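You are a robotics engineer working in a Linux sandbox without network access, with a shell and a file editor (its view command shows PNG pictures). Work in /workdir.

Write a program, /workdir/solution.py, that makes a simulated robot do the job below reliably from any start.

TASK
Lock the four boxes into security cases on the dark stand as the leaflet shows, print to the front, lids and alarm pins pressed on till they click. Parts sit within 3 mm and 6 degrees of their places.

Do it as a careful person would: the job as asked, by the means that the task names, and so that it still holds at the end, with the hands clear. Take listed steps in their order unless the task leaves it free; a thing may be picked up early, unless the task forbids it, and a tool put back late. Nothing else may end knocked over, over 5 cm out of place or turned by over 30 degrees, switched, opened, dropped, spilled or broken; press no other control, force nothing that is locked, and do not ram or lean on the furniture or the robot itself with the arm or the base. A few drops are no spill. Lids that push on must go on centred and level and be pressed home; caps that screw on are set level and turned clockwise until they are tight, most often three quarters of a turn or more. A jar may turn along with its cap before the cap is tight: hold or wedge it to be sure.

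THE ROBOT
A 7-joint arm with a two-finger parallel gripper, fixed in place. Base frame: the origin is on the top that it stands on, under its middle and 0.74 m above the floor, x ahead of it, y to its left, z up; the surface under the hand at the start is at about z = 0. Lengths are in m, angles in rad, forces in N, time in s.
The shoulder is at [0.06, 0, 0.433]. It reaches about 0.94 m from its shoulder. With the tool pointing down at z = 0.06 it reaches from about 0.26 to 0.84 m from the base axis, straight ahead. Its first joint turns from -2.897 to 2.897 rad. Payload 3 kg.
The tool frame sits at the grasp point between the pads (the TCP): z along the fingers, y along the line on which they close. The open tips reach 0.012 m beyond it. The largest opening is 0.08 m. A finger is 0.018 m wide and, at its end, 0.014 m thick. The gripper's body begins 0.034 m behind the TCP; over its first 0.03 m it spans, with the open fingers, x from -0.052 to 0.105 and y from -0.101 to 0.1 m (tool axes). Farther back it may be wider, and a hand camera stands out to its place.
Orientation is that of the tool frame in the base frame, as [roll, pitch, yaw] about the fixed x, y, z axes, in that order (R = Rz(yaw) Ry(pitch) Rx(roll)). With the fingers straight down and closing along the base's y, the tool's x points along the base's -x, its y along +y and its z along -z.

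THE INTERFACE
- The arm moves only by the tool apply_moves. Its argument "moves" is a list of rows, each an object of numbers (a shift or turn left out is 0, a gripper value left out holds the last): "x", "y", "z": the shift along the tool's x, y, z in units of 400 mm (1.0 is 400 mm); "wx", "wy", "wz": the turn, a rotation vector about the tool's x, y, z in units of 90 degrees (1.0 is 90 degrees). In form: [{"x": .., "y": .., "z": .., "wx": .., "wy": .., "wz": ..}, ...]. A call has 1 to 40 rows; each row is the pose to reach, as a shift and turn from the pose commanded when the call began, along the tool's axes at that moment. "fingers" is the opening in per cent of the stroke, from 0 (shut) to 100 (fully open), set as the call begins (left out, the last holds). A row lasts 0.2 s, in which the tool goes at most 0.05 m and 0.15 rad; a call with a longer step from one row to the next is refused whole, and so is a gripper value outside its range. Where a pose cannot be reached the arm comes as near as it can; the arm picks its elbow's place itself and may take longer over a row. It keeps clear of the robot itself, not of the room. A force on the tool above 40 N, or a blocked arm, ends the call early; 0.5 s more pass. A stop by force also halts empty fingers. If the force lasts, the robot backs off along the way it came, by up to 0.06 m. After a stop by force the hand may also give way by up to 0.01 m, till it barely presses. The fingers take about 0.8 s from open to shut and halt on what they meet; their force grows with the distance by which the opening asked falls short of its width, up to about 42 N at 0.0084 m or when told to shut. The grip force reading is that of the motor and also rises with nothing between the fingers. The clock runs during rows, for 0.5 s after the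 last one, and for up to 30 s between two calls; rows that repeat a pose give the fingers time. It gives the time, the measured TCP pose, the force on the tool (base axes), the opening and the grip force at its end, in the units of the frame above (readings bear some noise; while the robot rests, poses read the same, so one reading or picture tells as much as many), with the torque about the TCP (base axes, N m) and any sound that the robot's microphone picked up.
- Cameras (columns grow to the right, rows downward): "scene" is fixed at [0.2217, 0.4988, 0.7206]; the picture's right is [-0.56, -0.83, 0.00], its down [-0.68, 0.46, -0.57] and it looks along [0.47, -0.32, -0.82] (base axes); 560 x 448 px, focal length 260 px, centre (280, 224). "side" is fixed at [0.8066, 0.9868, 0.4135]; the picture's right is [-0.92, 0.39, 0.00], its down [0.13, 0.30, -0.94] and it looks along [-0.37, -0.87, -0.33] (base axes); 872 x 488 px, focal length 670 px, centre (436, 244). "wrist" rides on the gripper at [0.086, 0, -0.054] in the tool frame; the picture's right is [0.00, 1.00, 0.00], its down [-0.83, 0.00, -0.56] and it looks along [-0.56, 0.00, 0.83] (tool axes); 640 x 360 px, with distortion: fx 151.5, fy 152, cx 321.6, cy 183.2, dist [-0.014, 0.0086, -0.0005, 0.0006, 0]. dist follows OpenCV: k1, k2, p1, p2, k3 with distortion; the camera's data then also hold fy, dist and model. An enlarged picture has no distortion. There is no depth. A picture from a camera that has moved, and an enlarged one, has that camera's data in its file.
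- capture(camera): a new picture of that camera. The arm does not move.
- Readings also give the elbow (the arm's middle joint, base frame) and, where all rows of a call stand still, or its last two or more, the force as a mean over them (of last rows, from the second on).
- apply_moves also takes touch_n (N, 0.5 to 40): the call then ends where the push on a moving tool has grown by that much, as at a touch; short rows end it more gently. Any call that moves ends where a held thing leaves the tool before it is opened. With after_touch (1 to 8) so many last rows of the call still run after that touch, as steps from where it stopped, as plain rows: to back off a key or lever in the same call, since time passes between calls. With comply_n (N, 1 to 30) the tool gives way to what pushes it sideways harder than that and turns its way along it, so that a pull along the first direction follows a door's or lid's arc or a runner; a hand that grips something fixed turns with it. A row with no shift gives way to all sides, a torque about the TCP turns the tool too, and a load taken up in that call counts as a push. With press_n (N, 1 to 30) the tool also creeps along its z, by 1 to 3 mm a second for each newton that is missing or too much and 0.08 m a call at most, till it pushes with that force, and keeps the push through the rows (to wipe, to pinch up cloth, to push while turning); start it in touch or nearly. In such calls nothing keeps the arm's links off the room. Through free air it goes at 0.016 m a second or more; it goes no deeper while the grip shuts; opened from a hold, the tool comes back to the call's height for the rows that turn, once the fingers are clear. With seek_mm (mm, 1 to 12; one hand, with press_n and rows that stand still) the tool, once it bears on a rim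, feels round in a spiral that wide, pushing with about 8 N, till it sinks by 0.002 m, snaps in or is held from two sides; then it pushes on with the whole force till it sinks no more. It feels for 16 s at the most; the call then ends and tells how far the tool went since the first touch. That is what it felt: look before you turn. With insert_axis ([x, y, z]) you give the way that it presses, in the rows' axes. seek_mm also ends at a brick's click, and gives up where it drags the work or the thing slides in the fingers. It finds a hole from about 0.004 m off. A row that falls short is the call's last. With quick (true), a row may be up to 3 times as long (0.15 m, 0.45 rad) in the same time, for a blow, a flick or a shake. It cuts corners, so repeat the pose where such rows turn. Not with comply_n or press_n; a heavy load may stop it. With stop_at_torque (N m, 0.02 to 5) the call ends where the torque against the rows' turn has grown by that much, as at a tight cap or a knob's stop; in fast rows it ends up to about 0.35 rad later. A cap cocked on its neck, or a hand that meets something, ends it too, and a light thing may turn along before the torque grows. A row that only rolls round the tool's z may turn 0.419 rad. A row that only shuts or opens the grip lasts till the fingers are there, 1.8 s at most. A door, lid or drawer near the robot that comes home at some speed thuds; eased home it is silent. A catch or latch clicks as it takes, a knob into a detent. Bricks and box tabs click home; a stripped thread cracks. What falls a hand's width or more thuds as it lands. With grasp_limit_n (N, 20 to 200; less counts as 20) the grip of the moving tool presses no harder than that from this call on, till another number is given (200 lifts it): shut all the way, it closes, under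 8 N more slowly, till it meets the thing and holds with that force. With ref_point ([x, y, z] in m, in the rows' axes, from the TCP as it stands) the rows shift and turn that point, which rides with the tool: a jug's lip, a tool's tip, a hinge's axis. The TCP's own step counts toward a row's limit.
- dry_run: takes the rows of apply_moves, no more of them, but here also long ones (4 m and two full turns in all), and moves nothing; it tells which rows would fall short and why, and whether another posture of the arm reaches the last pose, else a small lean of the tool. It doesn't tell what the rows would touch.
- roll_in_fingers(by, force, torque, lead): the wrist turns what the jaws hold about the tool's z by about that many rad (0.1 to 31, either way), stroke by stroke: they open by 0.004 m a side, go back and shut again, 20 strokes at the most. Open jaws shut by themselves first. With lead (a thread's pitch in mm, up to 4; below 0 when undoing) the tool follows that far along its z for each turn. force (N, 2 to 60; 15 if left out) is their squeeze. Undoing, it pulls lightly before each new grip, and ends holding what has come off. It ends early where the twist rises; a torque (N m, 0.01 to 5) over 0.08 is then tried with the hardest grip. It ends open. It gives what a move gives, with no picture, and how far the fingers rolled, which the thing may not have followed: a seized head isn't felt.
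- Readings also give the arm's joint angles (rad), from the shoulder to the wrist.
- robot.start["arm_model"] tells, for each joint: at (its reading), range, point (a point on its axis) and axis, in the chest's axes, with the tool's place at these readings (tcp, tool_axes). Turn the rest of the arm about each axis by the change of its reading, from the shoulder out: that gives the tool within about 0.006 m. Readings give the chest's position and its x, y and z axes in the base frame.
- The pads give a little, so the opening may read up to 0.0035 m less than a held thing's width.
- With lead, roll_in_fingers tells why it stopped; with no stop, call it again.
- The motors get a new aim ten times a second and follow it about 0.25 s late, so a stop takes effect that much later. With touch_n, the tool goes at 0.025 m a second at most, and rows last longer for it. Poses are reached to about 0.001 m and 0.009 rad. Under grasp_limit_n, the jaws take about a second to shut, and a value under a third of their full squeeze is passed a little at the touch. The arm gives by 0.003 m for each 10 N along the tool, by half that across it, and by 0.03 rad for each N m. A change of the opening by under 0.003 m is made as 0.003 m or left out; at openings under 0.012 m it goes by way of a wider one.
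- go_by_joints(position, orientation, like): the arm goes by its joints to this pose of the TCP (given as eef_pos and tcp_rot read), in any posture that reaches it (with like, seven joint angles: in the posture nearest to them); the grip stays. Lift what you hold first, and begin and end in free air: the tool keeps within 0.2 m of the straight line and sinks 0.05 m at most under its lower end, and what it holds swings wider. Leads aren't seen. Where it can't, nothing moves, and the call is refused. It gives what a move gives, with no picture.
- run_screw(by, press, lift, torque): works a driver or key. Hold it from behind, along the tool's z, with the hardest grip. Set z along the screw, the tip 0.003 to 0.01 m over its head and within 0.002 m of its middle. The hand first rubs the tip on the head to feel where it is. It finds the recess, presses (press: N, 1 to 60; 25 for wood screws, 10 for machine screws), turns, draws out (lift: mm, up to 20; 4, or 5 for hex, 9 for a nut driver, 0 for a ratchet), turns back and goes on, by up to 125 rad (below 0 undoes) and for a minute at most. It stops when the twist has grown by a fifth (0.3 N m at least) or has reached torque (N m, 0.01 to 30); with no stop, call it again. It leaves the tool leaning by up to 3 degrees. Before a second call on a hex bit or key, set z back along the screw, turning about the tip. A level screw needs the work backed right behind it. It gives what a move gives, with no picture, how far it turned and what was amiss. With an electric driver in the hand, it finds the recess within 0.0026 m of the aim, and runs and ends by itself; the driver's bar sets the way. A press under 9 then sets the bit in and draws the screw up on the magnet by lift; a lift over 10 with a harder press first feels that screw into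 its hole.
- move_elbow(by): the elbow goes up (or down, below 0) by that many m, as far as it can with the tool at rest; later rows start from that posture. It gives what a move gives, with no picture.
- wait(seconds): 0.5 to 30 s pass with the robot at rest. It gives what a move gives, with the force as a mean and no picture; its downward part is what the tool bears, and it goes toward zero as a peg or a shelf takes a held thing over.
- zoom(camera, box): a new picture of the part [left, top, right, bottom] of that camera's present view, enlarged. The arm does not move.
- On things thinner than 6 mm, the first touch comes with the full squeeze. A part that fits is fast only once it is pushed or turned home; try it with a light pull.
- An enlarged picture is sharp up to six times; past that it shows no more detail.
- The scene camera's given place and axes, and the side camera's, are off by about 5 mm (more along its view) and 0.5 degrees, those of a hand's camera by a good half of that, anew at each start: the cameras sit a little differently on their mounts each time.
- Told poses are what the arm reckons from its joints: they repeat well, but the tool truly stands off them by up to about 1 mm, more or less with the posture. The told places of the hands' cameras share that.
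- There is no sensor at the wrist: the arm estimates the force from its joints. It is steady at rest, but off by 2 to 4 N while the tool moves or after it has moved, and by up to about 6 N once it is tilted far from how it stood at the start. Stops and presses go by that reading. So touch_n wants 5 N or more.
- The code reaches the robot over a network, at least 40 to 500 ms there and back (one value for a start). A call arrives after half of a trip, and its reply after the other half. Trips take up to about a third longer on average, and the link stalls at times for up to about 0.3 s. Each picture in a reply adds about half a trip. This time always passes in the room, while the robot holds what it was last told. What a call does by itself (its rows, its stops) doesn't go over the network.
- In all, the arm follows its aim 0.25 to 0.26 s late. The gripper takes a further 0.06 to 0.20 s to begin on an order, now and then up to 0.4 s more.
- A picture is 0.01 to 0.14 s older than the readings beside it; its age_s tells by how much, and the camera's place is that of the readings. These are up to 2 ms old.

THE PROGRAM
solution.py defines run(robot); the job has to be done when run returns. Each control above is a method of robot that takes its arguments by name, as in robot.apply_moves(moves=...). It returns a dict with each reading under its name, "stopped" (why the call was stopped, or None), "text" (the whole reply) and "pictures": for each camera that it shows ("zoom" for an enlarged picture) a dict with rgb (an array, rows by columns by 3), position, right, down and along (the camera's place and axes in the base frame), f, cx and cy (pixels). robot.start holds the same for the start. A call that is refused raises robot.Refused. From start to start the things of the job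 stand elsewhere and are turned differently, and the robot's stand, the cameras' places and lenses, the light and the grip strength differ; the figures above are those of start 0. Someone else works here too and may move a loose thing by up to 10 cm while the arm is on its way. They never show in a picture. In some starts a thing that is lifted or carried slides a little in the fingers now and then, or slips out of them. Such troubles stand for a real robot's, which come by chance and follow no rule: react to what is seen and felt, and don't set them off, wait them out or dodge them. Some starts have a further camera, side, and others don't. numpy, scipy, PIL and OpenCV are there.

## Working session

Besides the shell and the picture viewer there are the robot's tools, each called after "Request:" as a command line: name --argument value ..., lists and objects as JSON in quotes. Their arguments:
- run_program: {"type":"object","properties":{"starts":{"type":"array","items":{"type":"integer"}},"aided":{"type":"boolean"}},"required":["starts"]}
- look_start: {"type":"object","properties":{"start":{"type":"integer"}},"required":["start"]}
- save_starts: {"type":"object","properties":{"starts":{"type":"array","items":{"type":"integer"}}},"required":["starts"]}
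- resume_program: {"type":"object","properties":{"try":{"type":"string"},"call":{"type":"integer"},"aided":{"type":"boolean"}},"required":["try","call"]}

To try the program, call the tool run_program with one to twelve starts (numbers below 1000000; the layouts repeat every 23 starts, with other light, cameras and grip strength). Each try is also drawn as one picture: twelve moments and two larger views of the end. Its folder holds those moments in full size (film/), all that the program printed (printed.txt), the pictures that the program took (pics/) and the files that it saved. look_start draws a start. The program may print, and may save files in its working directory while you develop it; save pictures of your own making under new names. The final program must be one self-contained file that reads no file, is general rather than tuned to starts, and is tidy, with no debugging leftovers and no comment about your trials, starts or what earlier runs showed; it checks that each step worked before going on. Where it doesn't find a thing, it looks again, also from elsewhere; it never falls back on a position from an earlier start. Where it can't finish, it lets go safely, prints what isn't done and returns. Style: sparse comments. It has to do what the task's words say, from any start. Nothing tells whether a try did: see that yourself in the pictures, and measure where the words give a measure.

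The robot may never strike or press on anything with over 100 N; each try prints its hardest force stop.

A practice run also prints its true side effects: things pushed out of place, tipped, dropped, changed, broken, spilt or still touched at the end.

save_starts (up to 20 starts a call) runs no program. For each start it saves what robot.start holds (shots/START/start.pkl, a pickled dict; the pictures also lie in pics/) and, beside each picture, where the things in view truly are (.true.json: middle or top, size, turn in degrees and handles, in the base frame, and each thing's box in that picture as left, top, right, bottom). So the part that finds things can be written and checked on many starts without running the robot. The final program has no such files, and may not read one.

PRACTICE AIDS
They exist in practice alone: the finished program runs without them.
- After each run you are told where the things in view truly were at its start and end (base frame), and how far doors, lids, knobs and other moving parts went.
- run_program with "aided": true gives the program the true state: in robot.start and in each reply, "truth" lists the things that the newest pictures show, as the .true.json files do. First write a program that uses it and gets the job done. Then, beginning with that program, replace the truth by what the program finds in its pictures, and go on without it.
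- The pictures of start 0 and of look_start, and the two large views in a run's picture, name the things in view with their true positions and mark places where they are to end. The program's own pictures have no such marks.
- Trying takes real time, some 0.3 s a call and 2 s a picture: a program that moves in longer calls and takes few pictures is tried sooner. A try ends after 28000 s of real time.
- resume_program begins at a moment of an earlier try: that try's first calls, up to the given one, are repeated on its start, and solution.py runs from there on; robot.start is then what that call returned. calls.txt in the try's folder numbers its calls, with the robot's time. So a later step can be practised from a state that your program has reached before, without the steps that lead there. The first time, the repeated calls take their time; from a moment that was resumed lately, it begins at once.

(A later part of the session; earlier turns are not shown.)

```bash
cd /workdir; cat src/p6_hunt.py src/p7_motion.py
```

```text
# ---------------------------------------------------------------- finding a part that lies anyhow

CELL, BINS = .004, 12
FLIPS = np.array([np.diag(d) for d in ((1, 1, 1, 1), (-1, -1, 1, 1), (1, -1, -1, 1), (-1, 1, -1, 1))])


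def directions(n):
    """Unit vectors in all directions, n to an eighth of a turn."""
    ticks = np.array(list(itertools.product(range(-n, n + 1), repeat=3)))
    return unit(np.tan(ticks[np.abs(ticks).max(1) == n] * np.pi / 4 / n))


def upright(up):
    """The least turn that makes this direction point up."""
    return frame(turn=np.arccos(np.clip(up[2], -1, 1)) * unit(np.cross(up + 1e-9 * X, Z)))


def silhouette(view, blocks):
    mask = np.zeros(view.rgb.shape[:2], np.uint8)
    for corners in place(inv(view.T), blocks.corners()).reshape(-1, 8, 3):
        if corners[:, 2].min() > .005:
            cv2.fillConvexPoly(mask, cv2.convexHull(view.pixels(corners).astype(np.int32)), 1)
    return mask


class Clues:
    """What a view shows of a kind of part, leaving out what the known things account for."""

    def __init__(self, view, kind, known):
        self.view, self.hiders = view, Blocks.join([view.hand, MOUNT] + [t.kind.solids.at(t.T) for t in known])
        lines = np.zeros(view.rgb.shape[:2], np.uint8)
        for thing in known:
            s = Sighting(view, thing.kind, thing.T, self.hiders)
            for u, along in zip(*s.trace(thing.T)):
                cv2.line(lines, np.rint(u - 3 * along).astype(int), np.rint(u + 3 * along).astype(int), 1, 3)
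        self.fresh = 1 - lines.astype(np.float32)
        hue, self.vivid, _ = cv2.split(cv2.cvtColor(cv2.GaussianBlur(view.rgb.astype(np.float32), (0, 0), .8), cv2.COLOR_RGB2HSV))
        if kind.hue is not None:
            twins = silhouette(view, Blocks.join([t.kind.solids.at(t.T) for t in known if t.kind is kind]))
            self.tint = (np.abs((hue - kind.hue + 180) % 360 - 180) < 24) * ((self.vivid - .3) / .2).clip(0, 1) * (1 - .6 * twins)

    def support(self, kind, T):
        """The length of edge, and of colour, that speaks for a pose less that against it; and the length in view."""
        s = Sighting(self.view, kind, T, self.hiders)
        if not s.share:
            return np.zeros(2)
        uv, along = s.trace(T)
        weight = s.step * (.3 + .7 * read(self.fresh, uv)[:, 0])
        merit = weight @ (dot(read(self.view.field, uv), doubled(along)) - .3)
        if kind.hue is not None:
            merit += weight.sum() * min(self.tint[silhouette(self.view, Blocks(kind.hull.T[:1], kind.hull.half[:1] * .7).at(T)) > 0].mean() - .45, 0)
        return np.array([merit, weight.sum()])

    def print_match(self, kind, T):
        """How well the pale patches on a box's front and back agree with its print."""
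        half, view, total = kind.hull.half[0], self.view, 0
        for side in (1, -1):
            x, z = np.meshgrid(*[np.arange(.003 - h, h - .002, .002) for h in half[::2]])
            points = np.stack([x, side * half[1] + 0 * x, z + half[2]], -1).reshape(-1, 3)
            facing = side * unit(place(inv(T), view.T[:3, 3]) - points.mean(0))[1]
            points = points[view.holds(view.project(T, points)) & ~self.hiders.hide(view.T[:3, 3], place(T, points))]
            if facing > .15 and len(points) > 40:
                inked, vivid = kind.patches.distances(points).min(1) < 0, read(self.vivid, view.project(T, points))[:, 0]
                if 0 < inked.mean() < 1:
                    total -= facing * len(points) / x.size * np.corrcoef(inked, vivid)[0, 1]
        return total

    def volume(self, cells, ways, tinted):
        """For each way that an edge may run, and last for the colour: how well each cell is borne out."""
        view, eye = self.view, self.view.T[:3, 3]
        local = place(inv(view.T), cells).astype(np.float32)
        uv = view.pixels(local)
        seen = view.holds(uv) & (local[..., 2] > .03)
        seen &= ~self.hiders.near(np.linspace(eye, cells.mean((0, 1, 2)), 8), .25).hide(
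            eye, cells[::2, ::2, ::2].reshape(-1, 3), .003).reshape(cells[::2, ::2, ::2].shape[:3]).repeat(2, 0).repeat(2, 1).repeat(2, 2)
        u, v = np.moveaxis(np.where(seen[..., None], uv + .5, 0).astype(int), -1, 0)
        size = 2 * int(.7 * CELL * view.f / np.median(local[..., 2]) + .5) + 1
        disc, angles = cv2.getStructuringElement(cv2.MORPH_ELLIPSE, (size, size)), np.arange(BINS) * np.pi / BINS
        maps = [cv2.dilate((view.field @ d).clip(0) ** 4 * (.35 + .65 * self.fresh), disc)
                for d in doubled(np.c_[np.cos(angles), np.sin(angles)]).astype(np.float32)]
        found, slope = np.dstack(maps)[v, u], local[..., :2] / local[..., 2:]
        layers = []
        for way in (ways @ view.T[:3, :3]).astype(np.float32):
            angle = np.arctan2(way[1] - slope[..., 1] * way[2], way[0] - slope[..., 0] * way[2])
            layers.append(np.take_along_axis(found, np.rint(angle * BINS / np.pi).astype(int)[..., None] % BINS, -1)[..., 0])
        return np.where(seen, layers + [self.tint[v, u] if tinted else 0 * u], np.float32(.25)).astype(np.float32)


def rough_poses(clues, kind, centre, radius, ceiling):
    """Poses of a part, its foot under the ceiling and its middle within the radius, that the views bear out best."""
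    corners, ways = kind.hull.corners(), directions(2)[:49]
    middle = (corners.min(0) + corners.max(0)) / 2
    rim = int(np.linalg.norm(corners - middle, axis=1).max() / CELL) + 2
    n, levels = 2 * (int(radius / CELL) + rim), int(ceiling / CELL) + 1
    k = np.meshgrid(np.arange(levels + 2 * rim + levels % 2), np.arange(n) - n // 2, np.arange(n) - n // 2, indexing='ij')
    cells = np.stack(k[::-1], -1) * CELL + centre * (1, 1, 0)
    volume = sum(c.volume(cells, ways, kind.hue is not None) for c in clues) / len(clues)
    volume = ((volume - .4) * 100).astype(np.int16).reshape(len(ways) + 1, -1)
    inner = np.minimum(*(np.minimum(a, -a) for a in k[1:]))[:levels].ravel() > rim - n // 2
    first, last = np.flatnonzero(inner)[[0, -1]]
    barred, found = np.where(inner, 0, -9999).astype(np.int16)[first:last], []
    body = place(kind.hull.T[0], kind.hull.half[0] * .5 * directions(1)[np.abs(directions(1)).min(1) > .5] * 3 ** .5).repeat(2, 0)
    ups = directions(4)
    for up in ups[(ups[:, :2].min(1) >= 0) & (ups[:, 1] * (kind is PIN) == 0) | (kind.hue is None)]:
        eye = middle + .3 * up + 1e-6 * X
        points, along = (np.concatenate(a) for a in zip(*[dots(e[None], .002) for e in outline(kind, eye)]))
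        keep = np.flatnonzero(~kind.solids.hide(eye, points) & (np.abs(along @ up) < .9))
        keep = keep[np.unique(np.c_[points[keep] // .007, np.abs(along[keep]).argmax(1)], axis=0, return_index=True)[1]]
        points, along = np.concatenate([points[keep], body[:99 * (kind.hue is not None)]]), along[keep]
        for yaw in np.arange(36) * np.pi / 18:
            T = frame(turn=yaw * Z) @ upright(up)
            T[:3, 3] = np.r_[-place(T, middle)[:2], -place(T, corners)[:, 2].min()]
            offsets = np.rint(place(T, points) / CELL).astype(int) @ (1, n, n * n)
            layers = np.r_[np.abs(along @ T[:3, :3].T @ ways.T).argmax(1), [-1] * (len(points) - len(along))].astype(int)
            total = barred.copy()
            for layer, offset in zip(layers, offsets):
                total += volume[layer, first + offset:last + offset]
            found.append((total.max() / len(points) ** .5, frame(cells.reshape(-1, 3)[first + total.argmax()]) @ T))
    return [T for _, T in sorted(found, key=lambda f: -f[0])]


def refine(clues, kind, T, reaches):
    """The pose near T that fits all views best."""
    centre = kind.hull.T[0]
    sigma = np.array([.004] * 3 + [.1, .1, .001 if kind is PIN else .1])
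    for reach in reaches:
        sightings = [s for c in clues if (s := Sighting(c.view, kind, T, c.hiders)).share]
        if sightings:
            def poses(x):
                return [T @ centre @ frame(x[:3], x[3:]) @ inv(centre)] * len(sightings)

            T = poses(adjust(sightings, poses, sigma, np.zeros(6), reach))[0]
    return T


def hunt(clues, kind, solids, centre, radius, ceiling):
    """The likeliest pose of a part that rests on the solids, and its score from 0 to 1."""
    def judged(T):
        T = refine(clues, kind, T, ((6, 4), (3, 2, 1.5)))
        merit, length = sum(c.support(kind, T) for c in clues)
        gap = kind.hull.at(T).gap(solids)
        return merit * np.interp(gap, (-.011, -.004, .003, .009), (0, 1, 1, .6)), T, .3 + merit / max(length, .04 * len(clues))

    starts, middle = [], kind.hull.T[0]
    for T in rough_poses(clues, kind, centre, radius, ceiling)[:600]:
        gaps = [apart(T @ middle, S @ middle) for S in starts]
        if len(starts) < 30 and all(d > .007 or a > .3 for d, a in gaps) and sum(d < .025 for d, _ in gaps) < 10:
            starts.append(T)
    found = sorted(map(judged, starts), key=lambda f: -f[0])
    changes = np.concatenate([FLIPS[1:], frame(np.r_[np.eye(3), -np.eye(3)] * .0035), frame(turn=np.r_[np.eye(3), -np.eye(3)] * .15)])
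    for _ in range(2):
        found = sorted(found + [judged(T) for T in found[0][1] @ middle @ changes @ inv(middle)], key=lambda f: -f[0])
    return found[0][1:]


def right_way_up(clues, kind, T):
    """Of the poses in which a box has the same outline, the one that its print shows; and whether that is plain."""
    middle = kind.hull.T[0]
    poses = T @ middle @ FLIPS @ inv(middle)
    matches = np.array([sum(c.print_match(kind, P) for c in clues) for P in poses])
    second, best = np.sort(matches)[-2:]
    return poses[matches.argmax()], best > max(1.6 * second, second + .3, .4)


# ---------------------------------------------------------------- moving the arm

def between(A, B, fractions):
    fractions = np.asarray(fractions)[:, None]
    T = frame(turn=fractions * turn_of(B @ inv(A))) @ A
    T[:, :3, 3] = A[:3, 3] + fractions * (B - A)[:3, 3]
    return T


def eased(A, B, pace=.035):
    """A straight run of poses that starts and ends gently."""
    distance, angle = apart(A, B)
    t = np.linspace(0, 1, int(1.5 * max(distance / pace, angle / .12)) + 3)[1:]
    return list(between(A, B, t * t * (3 - 2 * t)))


def steady(A, B, pace):
    return list(between(A, B, np.linspace(0, 1, int(apart(A, B)[0] / pace) + 2)[1:]))


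class Space:
    """The postures that keep the arm, and the body that it carries, a margin off the room and off the robot."""

    def __init__(self, room, body, margin):
        self.room, self.body, self.margin = room, body, margin

    def clear(self, q0, q1):
        q = np.linspace(q0, q1, int(np.abs(q1 - q0).max() / .04) + 1)
        T = forward(q)[0]
        to_room, to_self = arm_gaps(q, self.room)
        to_trunk = self.body.distances(place(inv(T), TRUNK[:, :3])) - TRUNK[:, 3:]
        return (min(to_room.min(), to_self.min(), to_trunk.min()) > self.margin / 2 and T[:, 2, 2].max() < .3
                and self.body.at(T).gap(self.room.near(T[:, :3, 3], .22)).min() > self.margin)

    def column(self, T, q, least):
        """The clear postures straight above T, each with its rise and the tool's height."""
        found = []
        for rise in np.r_[np.arange(0, least, .02), least + np.arange(0, .24, .015)]:
            q = track(raised(T, rise), q)
            if q is None or rise and min(arm_gaps(q, self.room)) < .004:
                break
            if rise >= least and self.clear(q, q):
                found.append((rise, T[2, 3] + rise, q))
        return found

    def route(self, starts, goals):
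        """How far to rise in one column, and the postures to swing through to the other; none if no way is found."""
        def cost(pair):
            (rise, start, _), (drop, goal, _) = pair
            return max(start, goal) + .3 * (rise + drop) + .02 * (rise > 0)

        if not (starts and goals):
            return 0, []
        for (rise, _, q0), (_, _, q1) in sorted(itertools.product(starts, goals), key=cost):
            if self.clear(q0, q1):
                return rise, [q1]
        trees = [[[q] for *_, q in column[:7:2]] for column in (starts, goals)]
        middle, chance = (starts[0][2] + goals[0][2]) / 2, np.random.default_rng(0)
        for k, spread in enumerate(np.linspace(.15, 1, 1200)):
            via = (middle + spread * chance.normal(size=7)).clip(LIMITS[:, 0] + .1, LIMITS[:, 1] - .1)
            if not self.clear(via, via):
                continue
            nearest = [min(tree, key=lambda path: np.linalg.norm(path[-1] - via)) for tree in trees]
            joins = [self.clear(path[-1], via) for path in nearest]
            if all(joins):
                way = self.shortened(nearest[0] + [via] + nearest[1][::-1])
                return next(rise for rise, _, q in starts if q is way[0]), way[1:]
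            if any(joins) and k > 300:
                side = joins.index(True)
                trees[side].append(nearest[side] + [via])
        return 0, []

    def shortened(self, way):
        skip = next(k for k in range(len(way) - 1, 0, -1) if k == 1 or self.clear(way[0], way[k]))
        return way[:1] + (self.shortened(way[skip:]) if skip < len(way) - 1 else way[skip:])


class Arm:
    """The robot's moves, in base-frame poses."""

    def __init__(self, robot):
        self.robot, self.clicks, self.least_width = robot, 0, -1
        self.note(robot.start)
        self.aim = self.T

    def note(self, reply, aim=None):
        self.T = frame(reply['eef_pos'], Rotation.from_euler('xyz', reply['tcp_rot']).as_rotvec())
        self.q, self.force = np.array(reply['joint angles']), np.array(reply['wrist_force'])
        self.width, self.stopped = reply['grip_width'], reply['stopped']
        self.aim = self.T if self.stopped else aim
        self.clicks += any(word in line for line in reply['text'].splitlines() if line.startswith('heard') for word in ('click', 'snap'))
        if self.width < self.least_width:
            raise Trouble('the part slipped out of the fingers')

    def follow(self, poses, opening=None, **options):
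        """Runs through the poses; false if the arm was stopped."""
        if opening is not None:
            options['fingers'] = float(np.clip(100 * opening / STROKE, 0, 100))
        for k in range(0, len(poses), 40):
            part = poses[k:k + 40]
            rows = [np.r_[D[:3, 3] / .4, turn_of(D) / (np.pi / 2)].tolist() for D in inv(self.aim) @ part]
            moves = [dict(zip(('x', 'y', 'z', 'wx', 'wy', 'wz'), row)) for row in rows]
            self.note(self.robot.apply_moves(moves=moves, **options), part[-1])
            if self.stopped:
                return False
        return True

    def glide(self, T, opening=None):
        """Goes straight to T through free air."""
        if not self.follow(eased(self.aim, T), opening) or apart(self.T, T)[0] > .004:
            self.aim = self.T
            raise Trouble('the arm fell short of its aim')

    def feel(self, T, pace, force):
        """Goes straight toward T; false if it met that force on the way."""
        return self.follow(steady(self.aim, T, pace), touch_n=force)

    def grip(self, opening):
        self.least_width = -1
        self.follow([self.aim], opening)

    def swing(self, q):
        """Goes to a posture along the straight line between the joint angles, in hops that hardly bow."""
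        def flat(q0, q1):
            path = forward(np.linspace(q0, q1, 15))[0][:, :3, 3]
            bow = np.linalg.norm(path - np.linspace(path[0], path[-1], 15), axis=1).max()
            return bow < .16 and path[:, 2].min() > min(path[0, 2], path[-1, 2]) - .035

        hops = next(h for h in (np.linspace(self.q, q, n) for n in itertools.count(2)) if all(map(flat, h, h[1:])))
        for q in hops[1:]:
            T = forward(q)[0]
            try:
                self.note(self.robot.go_by_joints(position=T[:3, 3].tolist(), like=q.tolist(),
                                                  orientation=Rotation.from_matrix(T[:3, :3]).as_euler('xyz').tolist()), T)
            except self.robot.Refused:
                self.follow(list(forward(np.linspace(self.q, q, int(np.abs(q - self.q).sum() / .06) + 2))[0]))
            if self.stopped:
                raise Trouble('the arm was stopped on its way')

    def rise(self, height, way=Z):
        """Goes straight up by that much, or as far as the arm can."""
        q = self.q
        goals = [T for T in frame(np.linspace(0, height * way, 6)[1:]) @ self.aim if q is not None and (q := track(T, q)) is not None]
        if goals and not self.follow(eased(self.aim, goals[-1])):
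            raise Trouble('the arm was stopped on its way up')
        if apart(self.aim, self.T)[0] > .004:
            self.aim = self.T

    def travel(self, T, q, least, room, load=Blocks.of()):
        """Goes over everything in the room to a place at least so high above T, where the posture would be q."""
        body = Blocks.join([HAND, fingers(self.width), load])
        for margin in (.018, .018, .009, .009, .004):
            space = Space(room, body, margin)
            rise, stops = space.route(space.column(forward(self.q)[0], self.q, 0), space.column(T, q, least))
            if rise:
                self.rise(rise + .003)
            if stops and Space(room, body, .6 * margin).clear(self.q, stops[0]):
                for stop in stops:
                    self.swing(stop)
                return
        raise Trouble('no clear way for the arm')
```

```bash
cd /workdir; cat src/p8_scene.py
```

```text
# ---------------------------------------------------------------- what is where

# How far a thing may be from where it is thought to be: shifts and turns in its own axes, or the tool's.
STANDING = (.007, .007, .0008, .004, .004, .1)
LYING = (.004, .004, .002, .02, .02, .06)
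HELD = (.011, .0006, .011, .012, .28, .012)
SEATED = (.002, .002, .001, .004, .004, .03)
PLACED = (.003, .003, .008, .05, .05, .05)
RESTING = (.007, .007, .0015, .002, .002, .014)
ROUGH = (.012, .012, .004, .01, .01, .08)
LEAFLET_PLACE = np.array([.1, .1, 0])
FAINT, SEEN, SURE = .34, .5, .62


def square(centre, half, height=0):
    return np.array([(centre[0] + x, centre[1] + y, height) for x in (-half, 0, half) for y in (-half, 0, half)])


class Scene:
    """The things on the table and the cameras that see them."""

    def __init__(self, robot, arm):
        self.robot, self.arm, self.things, self.correction = robot, arm, [], np.eye(4)
        self.mount = inv(arm.T) @ View(robot.start['pictures']['wrist']).T

    def add(self, kind, T, seat=None):
        self.things.append(Thing(kind, T, seat))
        return self.things[-1]

    def shift(self, thing, T):
        change = T @ inv(thing.T)
        for other in self.family(thing):
            other.T = change @ other.T

    def lose(self, part):
        for thing in self.family(part):
            thing.lost, thing.fitted, thing.seat = True, False, None

    def known(self, *without):
        return [t for t in self.things if t not in without and not t.lost]

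    def room(self, *without):
        return Blocks.join([TABLE, MOUNT] + [t.kind.hull.at(t.T) for t in self.known(*without)])

    def hiders(self, view, *without):
        return Blocks.join([view.hand] + [t.kind.solids.at(t.T) for t in self.known(*without)])

    def family(self, root):
        return [t for t in self.things if t.within(root)]

    def group(self, root):
        return Kind.group([(t.kind, inv(root.T) @ t.T) for t in self.family(root)])

    def corners(self, things):
        return np.concatenate([t.kind.hull.at(t.T).corners() for t in things])

    def free_spots(self):
        """A few bare places on the table, among the things and in easy reach."""
        spots = np.array([(x, y, 0) for x in np.arange(-.3, .8, .02) for y in np.arange(-.8, .8, .02)])
        standing = Blocks.join([MOUNT] + [t.kind.hull.at(t.T) for t in self.known()])
        border = cv2.convexHull(standing.corners()[:, :2].astype(np.float32))
        inset = np.array([cv2.pointPolygonTest(border, spot[:2].tolist(), True) for spot in spots])
        space = np.min([standing.distances(spots + z * Z).min(1) for z in (.005, .06, .12, .2)], 0)
        cost = (squeeze(inset, .04, .07) + 2 * squeeze(space, .035, .13) + (np.linalg.norm(spots - SHOULDER * X, axis=1) / .15 - 3.1) ** 2
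                + np.linalg.norm(spots - self.stand.T[:3, 3], axis=1))
        chosen = []
        while len(chosen) < 3 and np.isfinite(cost.min()):
            chosen.append(spots[cost.argmin()])
            cost[np.linalg.norm(spots - chosen[-1], axis=1) < .1] = np.inf
        return chosen

    def look(self, points, margin=.012):
        """An enlarged picture of these points from the hand camera."""
        arm, lens = self.arm, self.robot.start['pictures']['wrist']
        size = np.array(lens['rgb'].shape[1::-1])
        local = place(inv(arm.T @ self.mount), points.reshape(-1, 3))
        depth = np.maximum(local[:, 2:], .02)
        uv = (lens['cx'], lens['cy']) + lens['f'] * local[:, :2] / depth
        low, high = (uv - lens['f'] * margin / depth).min(0).clip(0, size), (uv + lens['f'] * margin / depth).max(0).clip(0, size)
        half = np.maximum((high - low) / 2, size / 8)
        centre = ((low + high) / 2).clip(half, size - half)
        reply = self.robot.zoom(camera='wrist', box=np.r_[centre - half, centre + half].tolist())
        return View(reply['pictures']['zoom'], self.correction, Blocks.join([fingers(arm.width), HAND_FRONT]).at(arm.T))

    def look_at(self, thing):
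        return self.look(self.corners([thing]))

    def go_and_see(self, points, room, earlier=(), facing=0 * Z):
        """Takes the hand camera to where it sees these points from near by, and from another side than the earlier views."""
        options, middle, hiders = [], (points.min(0) + points.max(0)) / 2, self.room()
        for yaw, tilt, distance in itertools.product(np.arange(12) * np.pi / 6, np.arange(-.9, .6, .24), (.16, .22, .3, .4, .5, .6)):
            T = frame(turn=yaw * Z) @ frame(turn=(np.pi + tilt) * Y)
            T[:3, 3] = middle - place(T @ self.mount, distance * unit(Z - .2 * Y))
            camera = T @ self.mount
            local, side = place(inv(camera), points), unit(camera[:3, 3] - middle)
            slope = local[:, :2] / np.maximum(local[:, 2:], 1e-3)
            missed = (np.abs(slope[:, 0]) > 1.5) | (slope[:, 1] < -1.1) | (slope[:, 1] > .35) | hiders.hide(camera[:3, 3], points + .003 * Z)
            repeated = sum(6 * max(side @ unit(v.T[:3, 3] - middle) - .8, 0) + .4 * max(1.6 - apart(v.T, camera)[1], 0) for v in earlier)
            options.append((T, 6 * missed.mean() + 2 * distance - side[2] - 2 * abs(side @ facing) + repeated))
        T, cost = map(np.array, zip(*options))
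        extra, q = best_posture(T[:, None], room)
        cost += .5 * extra + squeeze(Blocks.join([HAND, fingers(STROKE)]).at(T).gap(room), .025, .04)
        cost += .08 * np.nan_to_num(np.abs(q[:, 0] - self.arm.q)).max(1)
        for k in cost.argsort()[:min(np.isfinite(cost).sum(), 3)]:
            with contextlib.suppress(Trouble):
                return self.arm.travel(T[k], q[k, 0], 0, room)
        raise Trouble('no place to look from')

    def accept(self, thing, T, score):
        """Takes a fit over if it is good enough; the more it surprises, the better it has to be."""
        corners = thing.kind.hull.corners()
        moved = np.linalg.norm(place(T, corners) - place(thing.T, corners), axis=1).mean()
        if good := score > np.interp(moved, (.0025, .008), (FAINT, SEEN)):
            self.shift(thing, T)
        return good

    def find(self, view, thing, spread=STANDING, pivot=None):
        """Brings a thing's pose up to date if the view shows it about where it was."""
        if pivot is None and thing.T[2, 2] < .995:
            spread, pivot = LYING, frame(thing.middle())
        elif pivot is None and thing.kind is PIN:
            spread = (*spread[:5], 1e-3)
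        hiders = self.hiders(view, thing).near(np.linspace(view.T[:3, 3], thing.T[:3, 3], 6), .16)
        return self.accept(thing, *locate(view, thing.kind, thing.T, spread, hiders, pivot))

    def align(self, views, root):
        """The same for a thing and all that sits in it, taken as one piece."""
        group, family = self.group(root), self.family(root)
        T, score = max((locate(v, group, root.T, RESTING, self.hiders(v, *family)) for v in views), key=lambda f: f[1])
        if score > SEEN and len(views) > 1:
            sightings = [s for v in views if (s := Sighting(v, group, T, self.hiders(v, *family))).share]
            x = adjust(sightings, lambda x: [T @ frame(x[:3], x[3:])] * len(sightings), np.array(RESTING) / 2, np.zeros(6))
            T = T @ frame(x[:3], x[3:])
        return self.accept(root, T, score)

    def calibrate(self, views):
        """Finds how the hand camera sits on its mount, from the fingers and from views of the level stand."""
        marks, tool, nothing, far = finger_marks(self.arm.width), self.arm.T, Blocks.of(), views[-1]
        near = self.look(place(tool, marks.edges))
        pads = locate(near, marks, tool, (.008, .008, .008, .001, .001, .001), nothing)[0]
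        first = inv(near.T) @ tool @ inv(pads) @ near.T
        seen = locate(far, STAND, self.stand.T, (.016, .016, .012, .02, .02, .06), self.hiders(far, self.stand))[0]
        level = far.T @ first @ inv(far.T) @ seen
        level = frame(level[:3, 3] * (1, 1, 0), yaw_of(level) * Z)
        sightings = [Sighting(near, marks, pads, nothing)] + [Sighting(v, STAND, seen, self.hiders(v, self.stand)) for v in views]
        if not all(s.share for s in sightings):
            return False

        def poses(x):
            undo, stand = inv(frame(x[:3], x[3:6])), level @ frame(x[6:9], x[9:12])
            placed = [tool, *frame(x[12:].reshape(-1, 3)) @ stand]
            return [s.view.T @ undo @ inv(s.view.T) @ T for s, T in zip(sightings, placed)]

        sigma = np.array([.004] * 3 + [.007] * 3 + [.005, .005, .0007, .0007, .0007, .02] + [.0004] * 3 * len(views))
        x = adjust(sightings, poses, sigma, np.r_[first[:3, 3], 0 * sigma[3:]], (9, 7, 5, 3, 2, 1.5, 1.5))
        if min(s.score(T) for s, T in zip(sightings, poses(x))) < SEEN:
            return False
        change = frame(x[:3], x[3:6])
        self.correction, self.stand.T = self.correction @ change, level @ frame(x[6:9], x[9:12])
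        for view in views:
            view.T = view.T @ change
        return True

    def seek(self, root, views, centre, radius, swing=np.pi):
        """Searches the views for a thing together with what sits in it; gives how well it was seen."""
        if root.kind is LEAFLET:
            front = self.trays['lid tray'].T
            centre, radius, yaws = place(front, LEAFLET_PLACE), .13, yaw_of(front) + np.arange(-.3, .31, .06)
        else:
            yaws = yaw_of(root.T) + np.arange(-swing, swing, .087)
        group, best = self.group(root), (root.T, 0)
        for view in views:
            for T in search(view, group, centre * (1, 1, 0), radius, yaws):
                T, score = locate(view, group, T, ROUGH, view.hand)
                best = max(best, (T, score * min(2 * Sighting(view, group, T, view.hand).share, 1) ** .5), key=lambda b: b[1])
        if best[1] > SEEN:
            self.shift(root, frame(best[0][:3, 3] * (1, 1, 0), yaw_of(best[0]) * Z))
        return best[1]

    def survey(self):
        """Finds the stand, the trays with their parts and the leaflet, and calibrates the hand camera."""
        arm, aloft = self.arm, Blocks.join([MOUNT, TABLE.at(frame(.27 * Z))])
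        self.stand, self.leaflet, self.trays = self.add(STAND, np.eye(4)), self.add(LEAFLET, np.eye(4)), {}
        for kind in TRAYS:
            self.trays[kind.name] = tray = self.add(kind, np.eye(4))
            for part, spot in kind.parts:
                self.add(part, frame(spot), tray)
        arm.rise(max(.32 - arm.T[2, 3], .001))
        missing, views = [self.stand, *self.trays.values()], [View(p) for p in self.robot.start['pictures'].values()]
        spots = np.array([(x, y, 0) for x in np.arange(-.3, .9, .05) for y in np.arange(-.9, .91, .05)])
        spots = spots[(np.linalg.norm(spots, axis=1) < .9) & (MOUNT.distances(spots).min(1) > .08)]
        centre, radius = .3 * X, .72
        while missing := [t for t in missing if self.seek(t, views, centre, radius) < SURE]:
            found = [t.T[:3, 3] for t in (self.stand, *self.trays.values()) if t not in missing]
            spots = spots[[all(np.linalg.norm(spot - p) > .17 for p in found) for spot in spots]]
            if not len(spots):
                raise Trouble('not found: ' + ', '.join(t.kind.name for t in missing))
            centre, radius = spots[np.linalg.norm(spots - (found or [.45 * X])[0], axis=1).argmin()], .4
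            spots, views = spots[np.linalg.norm(spots - centre, axis=1) > .17], []
            with contextlib.suppress(Trouble):
                self.go_and_see(square(centre, .22), aloft)
                views = [self.look(square(centre, .22), .1)]
        tried, good, self.leaflet.T = [], [], self.trays['lid tray'].T @ frame(LEAFLET_PLACE)
        while len(good) < 2 and len(tried) < 5:
            self.go_and_see(self.corners(self.known(self.leaflet) if good else [self.stand]), aloft, tried)
            tried.append(self.look(self.corners([self.stand]), .05))
            if self.seek(self.stand, tried[-1:], self.stand.T[:3, 3], .12) > SEEN and self.calibrate(good + tried[-1:]):
                good.append(tried[-1])
        if not good:
            raise Trouble('the stand is not seen well')
        self.review(aloft, tried[-1:])

    def review(self, room, views=()):
        """Looks at everything again, from other sides if need be; parts that are not in their places count as lost."""
        views, todo = list(views), self.known()
        for attempt in range(3):
            if attempt or not views:
                self.go_and_see(self.corners([t for t in todo if t.kind is not LEAFLET] or todo), room, views)
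            for root in [t for t in self.known() if t.seat is None and any(u.within(t) for u in todo)]:
                family = self.family(root)
                view = self.look(self.corners(family), .1 if root.kind is LEAFLET else .03)
                if root in todo and not root.kind.zones:
                    if self.seek(root, [view], root.T[:3, 3], .03, .2) < SURE:
                        wide = self.look(self.corners(family), .13)
                        if self.seek(root, [wide], root.T[:3, 3], .13, .8) < SEEN:
                            continue
                        view = self.look(self.corners(family), .03)
                    todo.remove(root)
                todo = [t for t in todo if not (t in family and (t.fitted or self.find(view, t)))]
            views.append(view)
            if not todo:
                break
        for thing in todo:
            if thing.kind.zones and not thing.fitted:
                self.lose(thing)

    def height(self, centre, reach):
        corners = self.corners(self.known(self.leaflet))
        return corners[np.linalg.norm((corners - centre)[:, :2], axis=1) < reach, 2].max(initial=0)

    def go_aloft(self):
        """Lifts the hand; gives the room with a layer over the table for things whose places are in doubt."""
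        arm, hand = self.arm, Blocks.join([HAND, fingers(self.arm.width)])
        layer = max(self.height(0, 2) + .025, .135)
        arm.rise(max(layer + .03 - hand.at(arm.T).corners()[:, 2].min(), .002))
        return Blocks.join([self.room(), TABLE.at(frame(min(layer, hand.at(arm.T).corners()[:, 2].min() - .02) * Z))])

    def track_down(self, part):
        """Searches for a lost part round the place where it last was, and then farther out."""
        last, found = part.middle() * (1, 1, 0), []
        around = last + .28 * frame(turn=np.outer(np.arange(6), np.pi / 3 * Z))[:, :3, 0]
        for centre in [last, *sorted(around, key=lambda c: np.linalg.norm(c - self.stand.T[:3, 3]))]:
            with contextlib.suppress(Trouble):
                found += self.search_round(part, centre, self.go_aloft())
            if any(score > .55 for _, score in found):
                break
        T, score = max(found, key=lambda f: f[1], default=(None, 0))
        if score < .4:
            return False
        part.T, part.lost, part.stray = T, False, True
        return True

    def search_round(self, part, centre, room, radius=.19):
        """Poses, with their scores, in which a lost part seems to lie: low down first, then on top of things."""
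        kind, views, found = part.kind, [], []
        for _ in range(3):
            self.go_and_see(square(centre, .11, .02), room, views)
            views.append(self.look(square(centre, .14, .02), .04))
        for root in [self.stand, *self.trays.values()]:
            if np.linalg.norm(root.T[:3, 3] - centre) < radius + .13:
                self.align(views, root)
        clues, top = [Clues(v, kind, self.known()) for v in views], self.height(centre, radius)
        solids = Blocks.join([TABLE, MOUNT] + [t.kind.solids.at(t.T) for t in self.known()])
        for ceiling in (.045, top + .008)[:1 + int(top > .04)]:
            T, score = hunt(clues, kind, solids, centre, radius, ceiling)
            if score > .4:
                found.append(self.confirm(kind, T, room, solids))
                if found[-1][1] > .55:
                    break
        return found

    def confirm(self, kind, T, room, solids):
        """Looks at a likely pose from close by; at a box from more sides, till its print is plain."""
        views, plain = [], True
        while len(views) < 2 or not plain and len(views) < 5:
            points = kind.hull.at(T).corners()
            self.go_and_see(points, room, views, T[:3, 1] * bool(kind.patches and views))
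            views.append(self.look(points, .03))
            if len(views) > 1:
                clues = [Clues(v, kind, self.known()) for v in views]
                T, score = hunt(clues, kind, solids, points.mean(0), .03, max(points[:, 2].min(), 0) + .015)
                if kind.patches and score > .4:
                    T, plain = right_way_up(clues, kind, T)
        return T, score
```

```bash
cd /workdir; cat src/p9_job.py
```

```text
# ---------------------------------------------------------------- the job

HOVER, LIFT, PATIENCE = .04, .07, 7
ORDER = (CASES['wide'], CASES['tall'], BOXES['tall'], BOXES['wide'], LIDS['wide'], LIDS['tall'], PIN)
NUDGES = ((0, 0), (.0015, 0), (-.0015, 0), (.003, 0), (-.003, 0), (0, .0012), (0, -.0012))


class Step:
    """Where a part is to go: its pose in its seat (or on the table), and how deep it goes in.

    A final step is one that the leaflet shows; the others only set a part down for a while.
    """

    def __init__(self, kind, seat, spot, depth=0, final=False):
        self.kind, self.seat, self.spot, self.depth, self.final = kind, seat, spot, depth, final
        self.press = final and kind in (PIN, *LIDS.values())
        # The fingers do not fit into a case, so a box slides the last of its way.
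        self.slide = .0225 if final and kind in BOXES.values() else 0
        self.entry = depth - self.slide

    def home(self):
        return self.seat.T @ self.spot if self.seat else self.spot

    def release(self):
        return raised(self.home(), self.slide)

    def holds(self, part):
        """Whether the part is in this place, or lacks only the last push."""
        D = inv(self.home()) @ part.T
        return (np.linalg.norm(D[:2, 3]) < .004 and abs(D[2, 3]) < (.009 if self.press else .005 if self.slide else .0035)
                and np.arccos(min(D[2, 2], 1)) < (.14 if self.press else .06) and (self.kind is PIN or abs(yaw_of(D)) < .1))


class Plan:
    """The cheapest grip for taking a part to a step, given the ratings of all grips at both ends."""

    def __init__(self, part, step, grips, take, put):
        total = grips.cost + take[0] + put[0] + .1 * np.fmax(np.abs(take[2] - put[2]).max(1) - 1.5, 0)
        g = total.argmin()
        self.part, self.step, self.cost, self.width, self.opening = part, step, total[g], grips.width[g], grips.opening[g]
        self.grip, self.q_take, self.q_put = inv(part.T) @ take[1][g], take[2][g], put[2][g]
        self.tightness = put[0][g] if np.isfinite(self.cost) else -1
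        self.spin = inv(step.release()) @ put[1][g] @ inv(self.grip)


class Planner:
    """Decides which part goes where next, and by which grip."""

    def __init__(self, scene):
        self.scene, self.grips = scene, {kind: Grips.holding(kind) for kind in ORDER}

    def loose(self, kind):
        return [t for t in self.scene.known() if t.kind is kind and not t.fitted and t.troubles < PATIENCE]

    def steps(self, kind):
        """The places for the parts of a kind, as far as the steps before them are done."""
        def fitted(wanted):
            return [t for t in self.scene.things if t.kind is wanted and t.fitted]

        if kind is PIN:
            return [Step(kind, lid, frame((a + HOLE_OUT, 0, CAP)), SHANK, True) for size, (a, _, _) in HALVES.items() for lid in fitted(LIDS[size])]
        size = kind.name.split()[0]
        if kind is CASES[size]:
            return [Step(kind, self.scene.stand, frame((x, ROWS[size], POCKET_FLOOR)), STAND_TOP - POCKET_FLOOR, True) for x in COLUMNS]
        if kind is BOXES[size]:
            return [Step(kind, case, frame(FLOOR * Z), HALVES[size][2] - FLOOR, True) for case in fitted(CASES[size])]
        return [Step(kind, box.seat, frame(HALVES[size][2] * Z), PLUG, True) for box in fitted(BOXES[size])]

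    def open_steps(self, kind):
        placed = [t.T for t in self.scene.things if t.kind is kind and t.fitted]
        return [s for s in self.steps(kind) if all(apart(T, s.home())[0] > .03 for T in placed)]

    def plans(self, parts, steps, most):
        grips, scene = self.grips[steps[0].kind], self.scene
        takes = [grips.rate(p.T, LIFT, scene.room(p), most) for p in parts]
        room = scene.room(*[p for p in parts if p.stray])
        puts = [grips.rate(s.release(), max(s.entry + .025, HOVER), room, most) for s in steps]
        return [[Plan(p, s, grips, take, put) for p, take in zip(parts, takes)] for s, put in zip(steps, puts)]

    def share_out(self, parts, steps):
        """Pairs parts with like steps, and gives the plan for the tightest place, which is best done first."""
        n = min(len(parts), len(steps))
        pairings = [list(zip(rows, columns)) for rows in itertools.combinations(range(len(steps)), n)
                    for columns in itertools.permutations(range(len(parts)), n)]
        for most in (.4, 1.4, np.inf):
            table = self.plans(parts, steps, most)
            best = min(([table[i][j] for i, j in pairs] for pairs in pairings), key=lambda plans: sum(min(p.cost, 100) ** 2 for p in plans))
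            if max(p.cost for p in best) < most + .4:
                break
        return max(best, key=lambda p: p.tightness)

    def choose(self, steps):
        """The next move toward these like steps. Parts that have strayed come first, by way of the table if need be."""
        kind, stand = steps[0].kind, self.scene.stand
        for part in (p for other in ORDER if other is not kind for p in self.loose(other) if p.stray):
            if Blocks.of((-.14, .14, -.085, .085, 0, .2)).at(stand.T).gap(part.kind.hull.at(part.T)) < 0:
                return self.regrasp(part)
        parts = self.loose(kind)
        if stray := next((p for p in parts if p.stray), None):
            plan = self.share_out([stray], steps)
            return plan if plan.cost < 2.5 else self.regrasp(stray, steps, plan)
        if kind is CASES['tall'] and (plan := self.make_way(steps)):
            return plan
        plan = self.share_out(parts, steps)
        return plan if np.isfinite(plan.cost) else self.regrasp(min(parts, key=lambda p: p.troubles), steps)

    def perches(self, kind, up):
        """Places to set a part down with that side up: on the table, or a pin in its rack."""
        scene, steps = self.scene, []
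        if kind is PIN and up[2] > .5:
            tray = scene.trays['box tray']
            steps = [Step(PIN, tray, frame(spot), SHANK) for part, spot in tray.kind.parts if part is PIN]
            return [s for s in steps if all(apart(t.T, s.home())[0] > .02 for t in scene.known())]
        for spot, yaw in itertools.product(scene.free_spots(), np.arange(8) * np.pi / 4):
            T = frame(turn=(yaw + yaw_of(scene.stand.T)) * Z) @ upright(up)
            corners = kind.hull.at(T).corners()
            T[:3, 3] = spot - np.r_[(corners.min(0) + corners.max(0))[:2] / 2, corners[:, 2].min()]
            steps.append(Step(kind, None, T))
        standing = Blocks.join([MOUNT] + [t.kind.hull.at(t.T) for t in scene.known()])
        return [s for s in steps if kind.hull.at(s.home()).gap(standing) > .012]

    def regrasp(self, part, steps=(), direct=None):
        """A plan that sets a part down so that it is easier to take to these steps, unless the direct plan is as good."""
        kind, grips, room = part.kind, self.grips[part.kind], self.scene.room(part)
        take = grips.rate(part.T, LIFT, room, np.inf)
        options = [(direct.cost, direct)] if direct else []
        for rank, up in enumerate(kind.rests):
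            plans = [Plan(part, s, grips, take, grips.rate(s.home(), s.depth + HOVER, room, np.inf, take[0], 50)) for s in self.perches(kind, up)]
            for plan in sorted((p for p in plans if np.isfinite(p.cost)), key=lambda p: p.cost)[:4]:
                later = Thing(kind, plan.step.home())
                later.stray = True
                onward = min((row[0].cost for row in self.imagine([part], [later], steps, 4)), default=0) if steps else 0
                options.append((.5 + plan.cost + min(onward, 6 + rank) + rank, plan))
            if any(cost < 3 + rank for cost, _ in options):
                break
        cost, plan = min(options, key=lambda o: o[0], default=(np.inf, None))
        if not np.isfinite(cost):
            part.troubles += 2
            raise Trouble(f'no grip on the {kind.name}')
        return plan

    def imagine(self, gone, come, steps, most):
        """The plans for the first thing that would come, were the others there too and some things gone."""
        things = self.scene.things
        self.scene.things = [t for t in things if t not in gone] + come
        table = self.plans(come[:1], steps, most)
        self.scene.things = things
        return table

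    def make_way(self, blockers):
        """Sets aside, on the emptied side of the case tray, the wide lids that the tall cases would leave no room to take."""
        scene, kind = self.scene, LIDS['wide']
        tray, cases = scene.trays['case tray'], [t for t in scene.things if t.kind is blockers[0].kind and not t.fitted]
        steps = [Step(kind, t, frame(HALVES['wide'][2] * Z), PLUG, True) for t in scene.things if t.kind is CASES['wide'] and t.fitted]
        spots = [Step(kind, tray, frame((x, -.035, .016 + PLUG), yaw * Z)) for x in (.1, .04, -.02, -.08) for yaw in (np.pi / 2, -np.pi / 2)]

        def later(lid, T, most):
            come = [Thing(kind, T)] + [Thing(b.kind, b.home()) for b in blockers]
            return max((row[0].cost for row in self.imagine([lid] + cases, come, steps, most)), default=0)

        for lid in self.loose(kind):
            if lid.seat is scene.trays['lid tray'] and later(lid, lid.T, .8) > .8:
                free = [s for s in spots if kind.hull.at(s.home()).gap(scene.room(lid, tray)) > .005]
                for most in (.6, np.inf) if free else ():
                    for plan in sorted((row[0] for row in self.plans([lid], free, most)), key=lambda p: p.cost):
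                        if plan.cost < most and later(lid, plan.step.home(), most) < most:
                            return plan
        return None

    def way_down(self, plan, held, q):
        """A plan that sets down the part that is in the hand."""
        part, room = plan.part, self.scene.room(plan.part)
        grip = Grips(part.kind, [(inv(held), plan.width, 0)], .012)
        take = np.zeros(1), [part.T @ inv(held)], q[None]
        for up in part.kind.rests:
            plans = [Plan(part, s, grip, take, grip.rate(s.home(), s.depth + HOVER, room, np.inf)) for s in self.perches(part.kind, up)]
            if plans and np.isfinite((best := min(plans, key=lambda p: p.cost)).cost):
                return best
        raise Trouble(f'no place to set the {part.kind.name} down')


class Job:
    def __init__(self, robot):
        self.arm = Arm(robot)
        self.scene = Scene(robot, self.arm)
        self.planner = Planner(self.scene)
        self.plan = self.held = None
        self.doubt = False

    def approach(self, part, grip, q, opening):
        """Takes the hand over a part and looks at it once more; gives the tool's pose at the part."""
        arm, scene = self.arm, self.scene
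        arm.travel(part.T @ grip, q, HOVER, scene.room())
        if apart(arm.T, part.T @ grip)[0] > HOVER + .05:
            arm.glide(raised(part.T @ grip, HOVER + .02), opening)
        if not scene.find(scene.look_at(part), part):
            raise Trouble(f'the {part.kind.name} is not where it was')
        return part.T @ grip

    def pick(self, plan):
        arm, part = self.arm, plan.part
        tool = self.approach(part, plan.grip, plan.q_take, plan.opening)
        way = unit(Z - tool[2, 1] * tool[:3, 1])
        arm.glide(frame((.02 + .01 * part.stray) * way) @ tool, plan.opening)
        if abs(arm.width - plan.opening) > .003:
            arm.grip(plan.opening)
        if arm.feel(tool, .005, 9) or apart(arm.T, tool)[0] < .0025:
            arm.grip(0)
            if -.004 < arm.width - plan.width < .003:
                self.held, arm.least_width = inv(plan.grip), max(plan.width - .006, plan.width / 3)
                part.seat = None
                return
            arm.grip(plan.opening)
        arm.rise(.03, way)
        self.scene.lose(part)
        raise Trouble(f'the fingers missed the {part.kind.name}')

    def sight_in(self, plan):
        """Sees how the part lies in the fingers and where its seat is; gives the tool's pose that joins them."""
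        arm, scene, part, step = self.arm, self.scene, plan.part, plan.step
        part.T = expected = arm.T @ self.held
        view = scene.look(np.concatenate([place(part.T, part.kind.edges), place(step.home(), part.kind.edges)]), .02)
        if not scene.find(view, part, HELD, arm.T) and step.final:
            raise Trouble(f'the {part.kind.name} is not seen in the fingers')
        if part.kind in BOXES.values():
            # A box's distance shows poorly, but what slides in the fingers goes down rather than sideways.
            pad = place(inv(self.held), .004 * Z)
            ray, shift = unit(place(part.T, pad) - view.T[:3, 3]), place(part.T, pad) - place(expected, pad)
            part.T = frame(ray * np.clip(-shift[:2] @ ray[:2] / (ray[:2] @ ray[:2] + .04), -.0045, .002)) @ part.T
        self.held = inv(arm.T) @ part.T
        if step.seat and not scene.align([view], step.seat.root()):
            raise Trouble(f'the {step.seat.kind.name} is not where it was')
        if step.seat and step.seat.kind.zones:
            scene.find(view, step.seat, SEATED)
        return step.release() @ plan.spin @ inv(self.held)

    def press(self, tool):
        """Pushes harder and harder, by aiming beyond the tool's pose at home, till there is a click."""
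        arm, clicks = self.arm, self.arm.clicks
        for beyond in (.005, .0075, .0105):
            if not arm.follow(steady(arm.aim, raised(tool, -beyond), .003)) or arm.clicks > clicks:
                break
        arm.follow(steady(arm.aim, tool, .005))
        return arm.clicks > clicks

    def put(self, plan):
        arm, scene, part, step = self.arm, self.scene, plan.part, plan.step
        entry, tool = step.entry, step.release() @ plan.spin @ inv(self.held)
        arm.travel(tool, plan.q_put, entry + .02, scene.room(part), part.kind.hull.at(self.held))
        if apart(arm.T, tool)[0] > entry + .045:
            arm.glide(raised(tool, entry + .025))
        clicks = arm.clicks
        for along, across in NUDGES:
            tool = self.sight_in(plan)
            tool[:3, 3] += along * unit(np.cross(tool[:3, 1], Z)) + across * tool[:3, 1]
            arm.glide(raised(tool, entry + .004))
            if arm.feel(raised(tool, entry - .004 if entry else -.002), .002, 8) or not entry:
                break
            arm.glide(raised(tool, entry + .02))
        else:
            raise Trouble(f'the {part.kind.name} does not go in')
        if entry > PLUG and not arm.feel(raised(tool, .002 * step.press), .005, 16 if step.press else 10) and apart(arm.T, tool)[0] > .004:
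            raise Trouble(f'the {part.kind.name} jams')
        if step.press:
            self.press(tool)
        arm.grip(plan.opening)
        part.T, part.seat, part.stray, self.held = step.home(), step.seat, step.home()[2, 2] < .9, None
        arm.rise(HOVER)
        self.check(part, step, arm.clicks > clicks)

    def check(self, part, step, clicked):
        """Looks whether the part that was let go is in its place."""
        scene, view = self.scene, self.scene.look_at(part)
        if step.press and clicked:
            part.T, part.fitted = step.home(), True
        elif not scene.find(view, part, PLACED if step.final else STANDING) or step.final and not step.holds(part):
            scene.lose(part)
            raise Trouble(f'the {part.kind.name} did not end in its place')
        elif step.final and not step.press:
            part.T, part.fitted = step.home(), True

    def push_home(self, part, step):
        """Presses a lid or pin that lies in its place with the shut fingertips."""
        arm, pushes = self.arm, Grips.pressing(part.kind)
        part.T = step.home()
        rating = pushes.rate(part.T, HOVER, self.scene.room(part), np.inf)
        self.plan = plan = Plan(part, step, pushes, rating, rating)
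        if not np.isfinite(plan.cost):
            raise Trouble(f'no room to press the {part.kind.name}')
        arm.grip(0)
        arm.travel(part.T @ plan.grip, plan.q_take, HOVER, self.scene.room())
        tool, clicks = part.T @ plan.grip, arm.clicks
        arm.glide(raised(tool, .014))
        if arm.feel(raised(tool, .002), .003, 16) or apart(arm.T, tool)[0] < .005:
            self.press(tool)
        arm.rise(HOVER)
        if arm.clicks == clicks:
            raise Trouble(f'the {part.kind.name} does not click')

    def advance(self):
        """Does the next thing; false when nothing is left that can be done."""
        scene, planner = self.scene, self.planner
        if self.held is not None:
            self.plan = planner.way_down(self.plan, self.held, self.arm.q)
            self.put(self.plan)
        elif lost := next((t for t in scene.things if t.lost and t.troubles < PATIENCE), None):
            if not scene.track_down(lost):
                lost.troubles += 4
                print(f'the {lost.kind.name} is not found')
        elif self.doubt:
            self.doubt = False
            scene.review(scene.go_aloft())
        elif steps := next((s for kind in ORDER if planner.loose(kind) and (s := planner.open_steps(kind))), None):
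            for part, step in itertools.product(planner.loose(steps[0].kind), steps):
                if step.holds(part):
                    if step.press:
                        self.push_home(part, step)
                    part.T, part.seat, part.fitted, part.stray = step.home(), step.seat, True, False
                    return True
            self.plan = planner.choose(steps)
            self.pick(self.plan)
            self.put(self.plan)
        else:
            return False
        return True

    def recover(self):
        """Takes stock after a step that did not work."""
        arm, least = self.arm, self.arm.least_width
        arm.least_width, self.doubt = -1, True
        arm.follow([arm.aim])
        if self.plan:
            self.plan.part.troubles += 1
        if self.held is not None and arm.width > least:
            arm.least_width = least
        elif self.held is not None:
            self.plan.part.T, self.held = arm.T @ self.held, None
            self.scene.lose(self.plan.part)

    def work(self):
        self.scene.survey()
        for _ in range(90):
            try:
                if not self.advance():
                    return
            except Trouble as trouble:
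                print(trouble)
                self.recover()

    def stand_clear(self):
        """Lets go of anything still held, as low down as it can, and takes the hand up."""
        arm = self.arm
        arm.least_width = -1
        if self.held is not None:
            arm.feel(raised(arm.aim, -arm.aim[2, 3]), .005, 6)
            arm.grip(self.plan.opening)
        arm.rise(.1)

    def undone(self):
        counts = {kind.name: (4 if kind is PIN else 2) - sum(t.kind is kind and t.fitted for t in self.scene.things) for kind in ORDER}
        return ', '.join(f'{count} x {name}' for name, count in counts.items() if count)


def run(robot):
    job = Job(robot)
    for stage in (job.work, job.stand_clear):
        try:
            stage()
        except (Trouble, robot.Refused) as trouble:
            print(trouble)
    print(f'Not in place: {job.undone()}.' if job.undone() else 'All four boxes are locked in their cases.')
```

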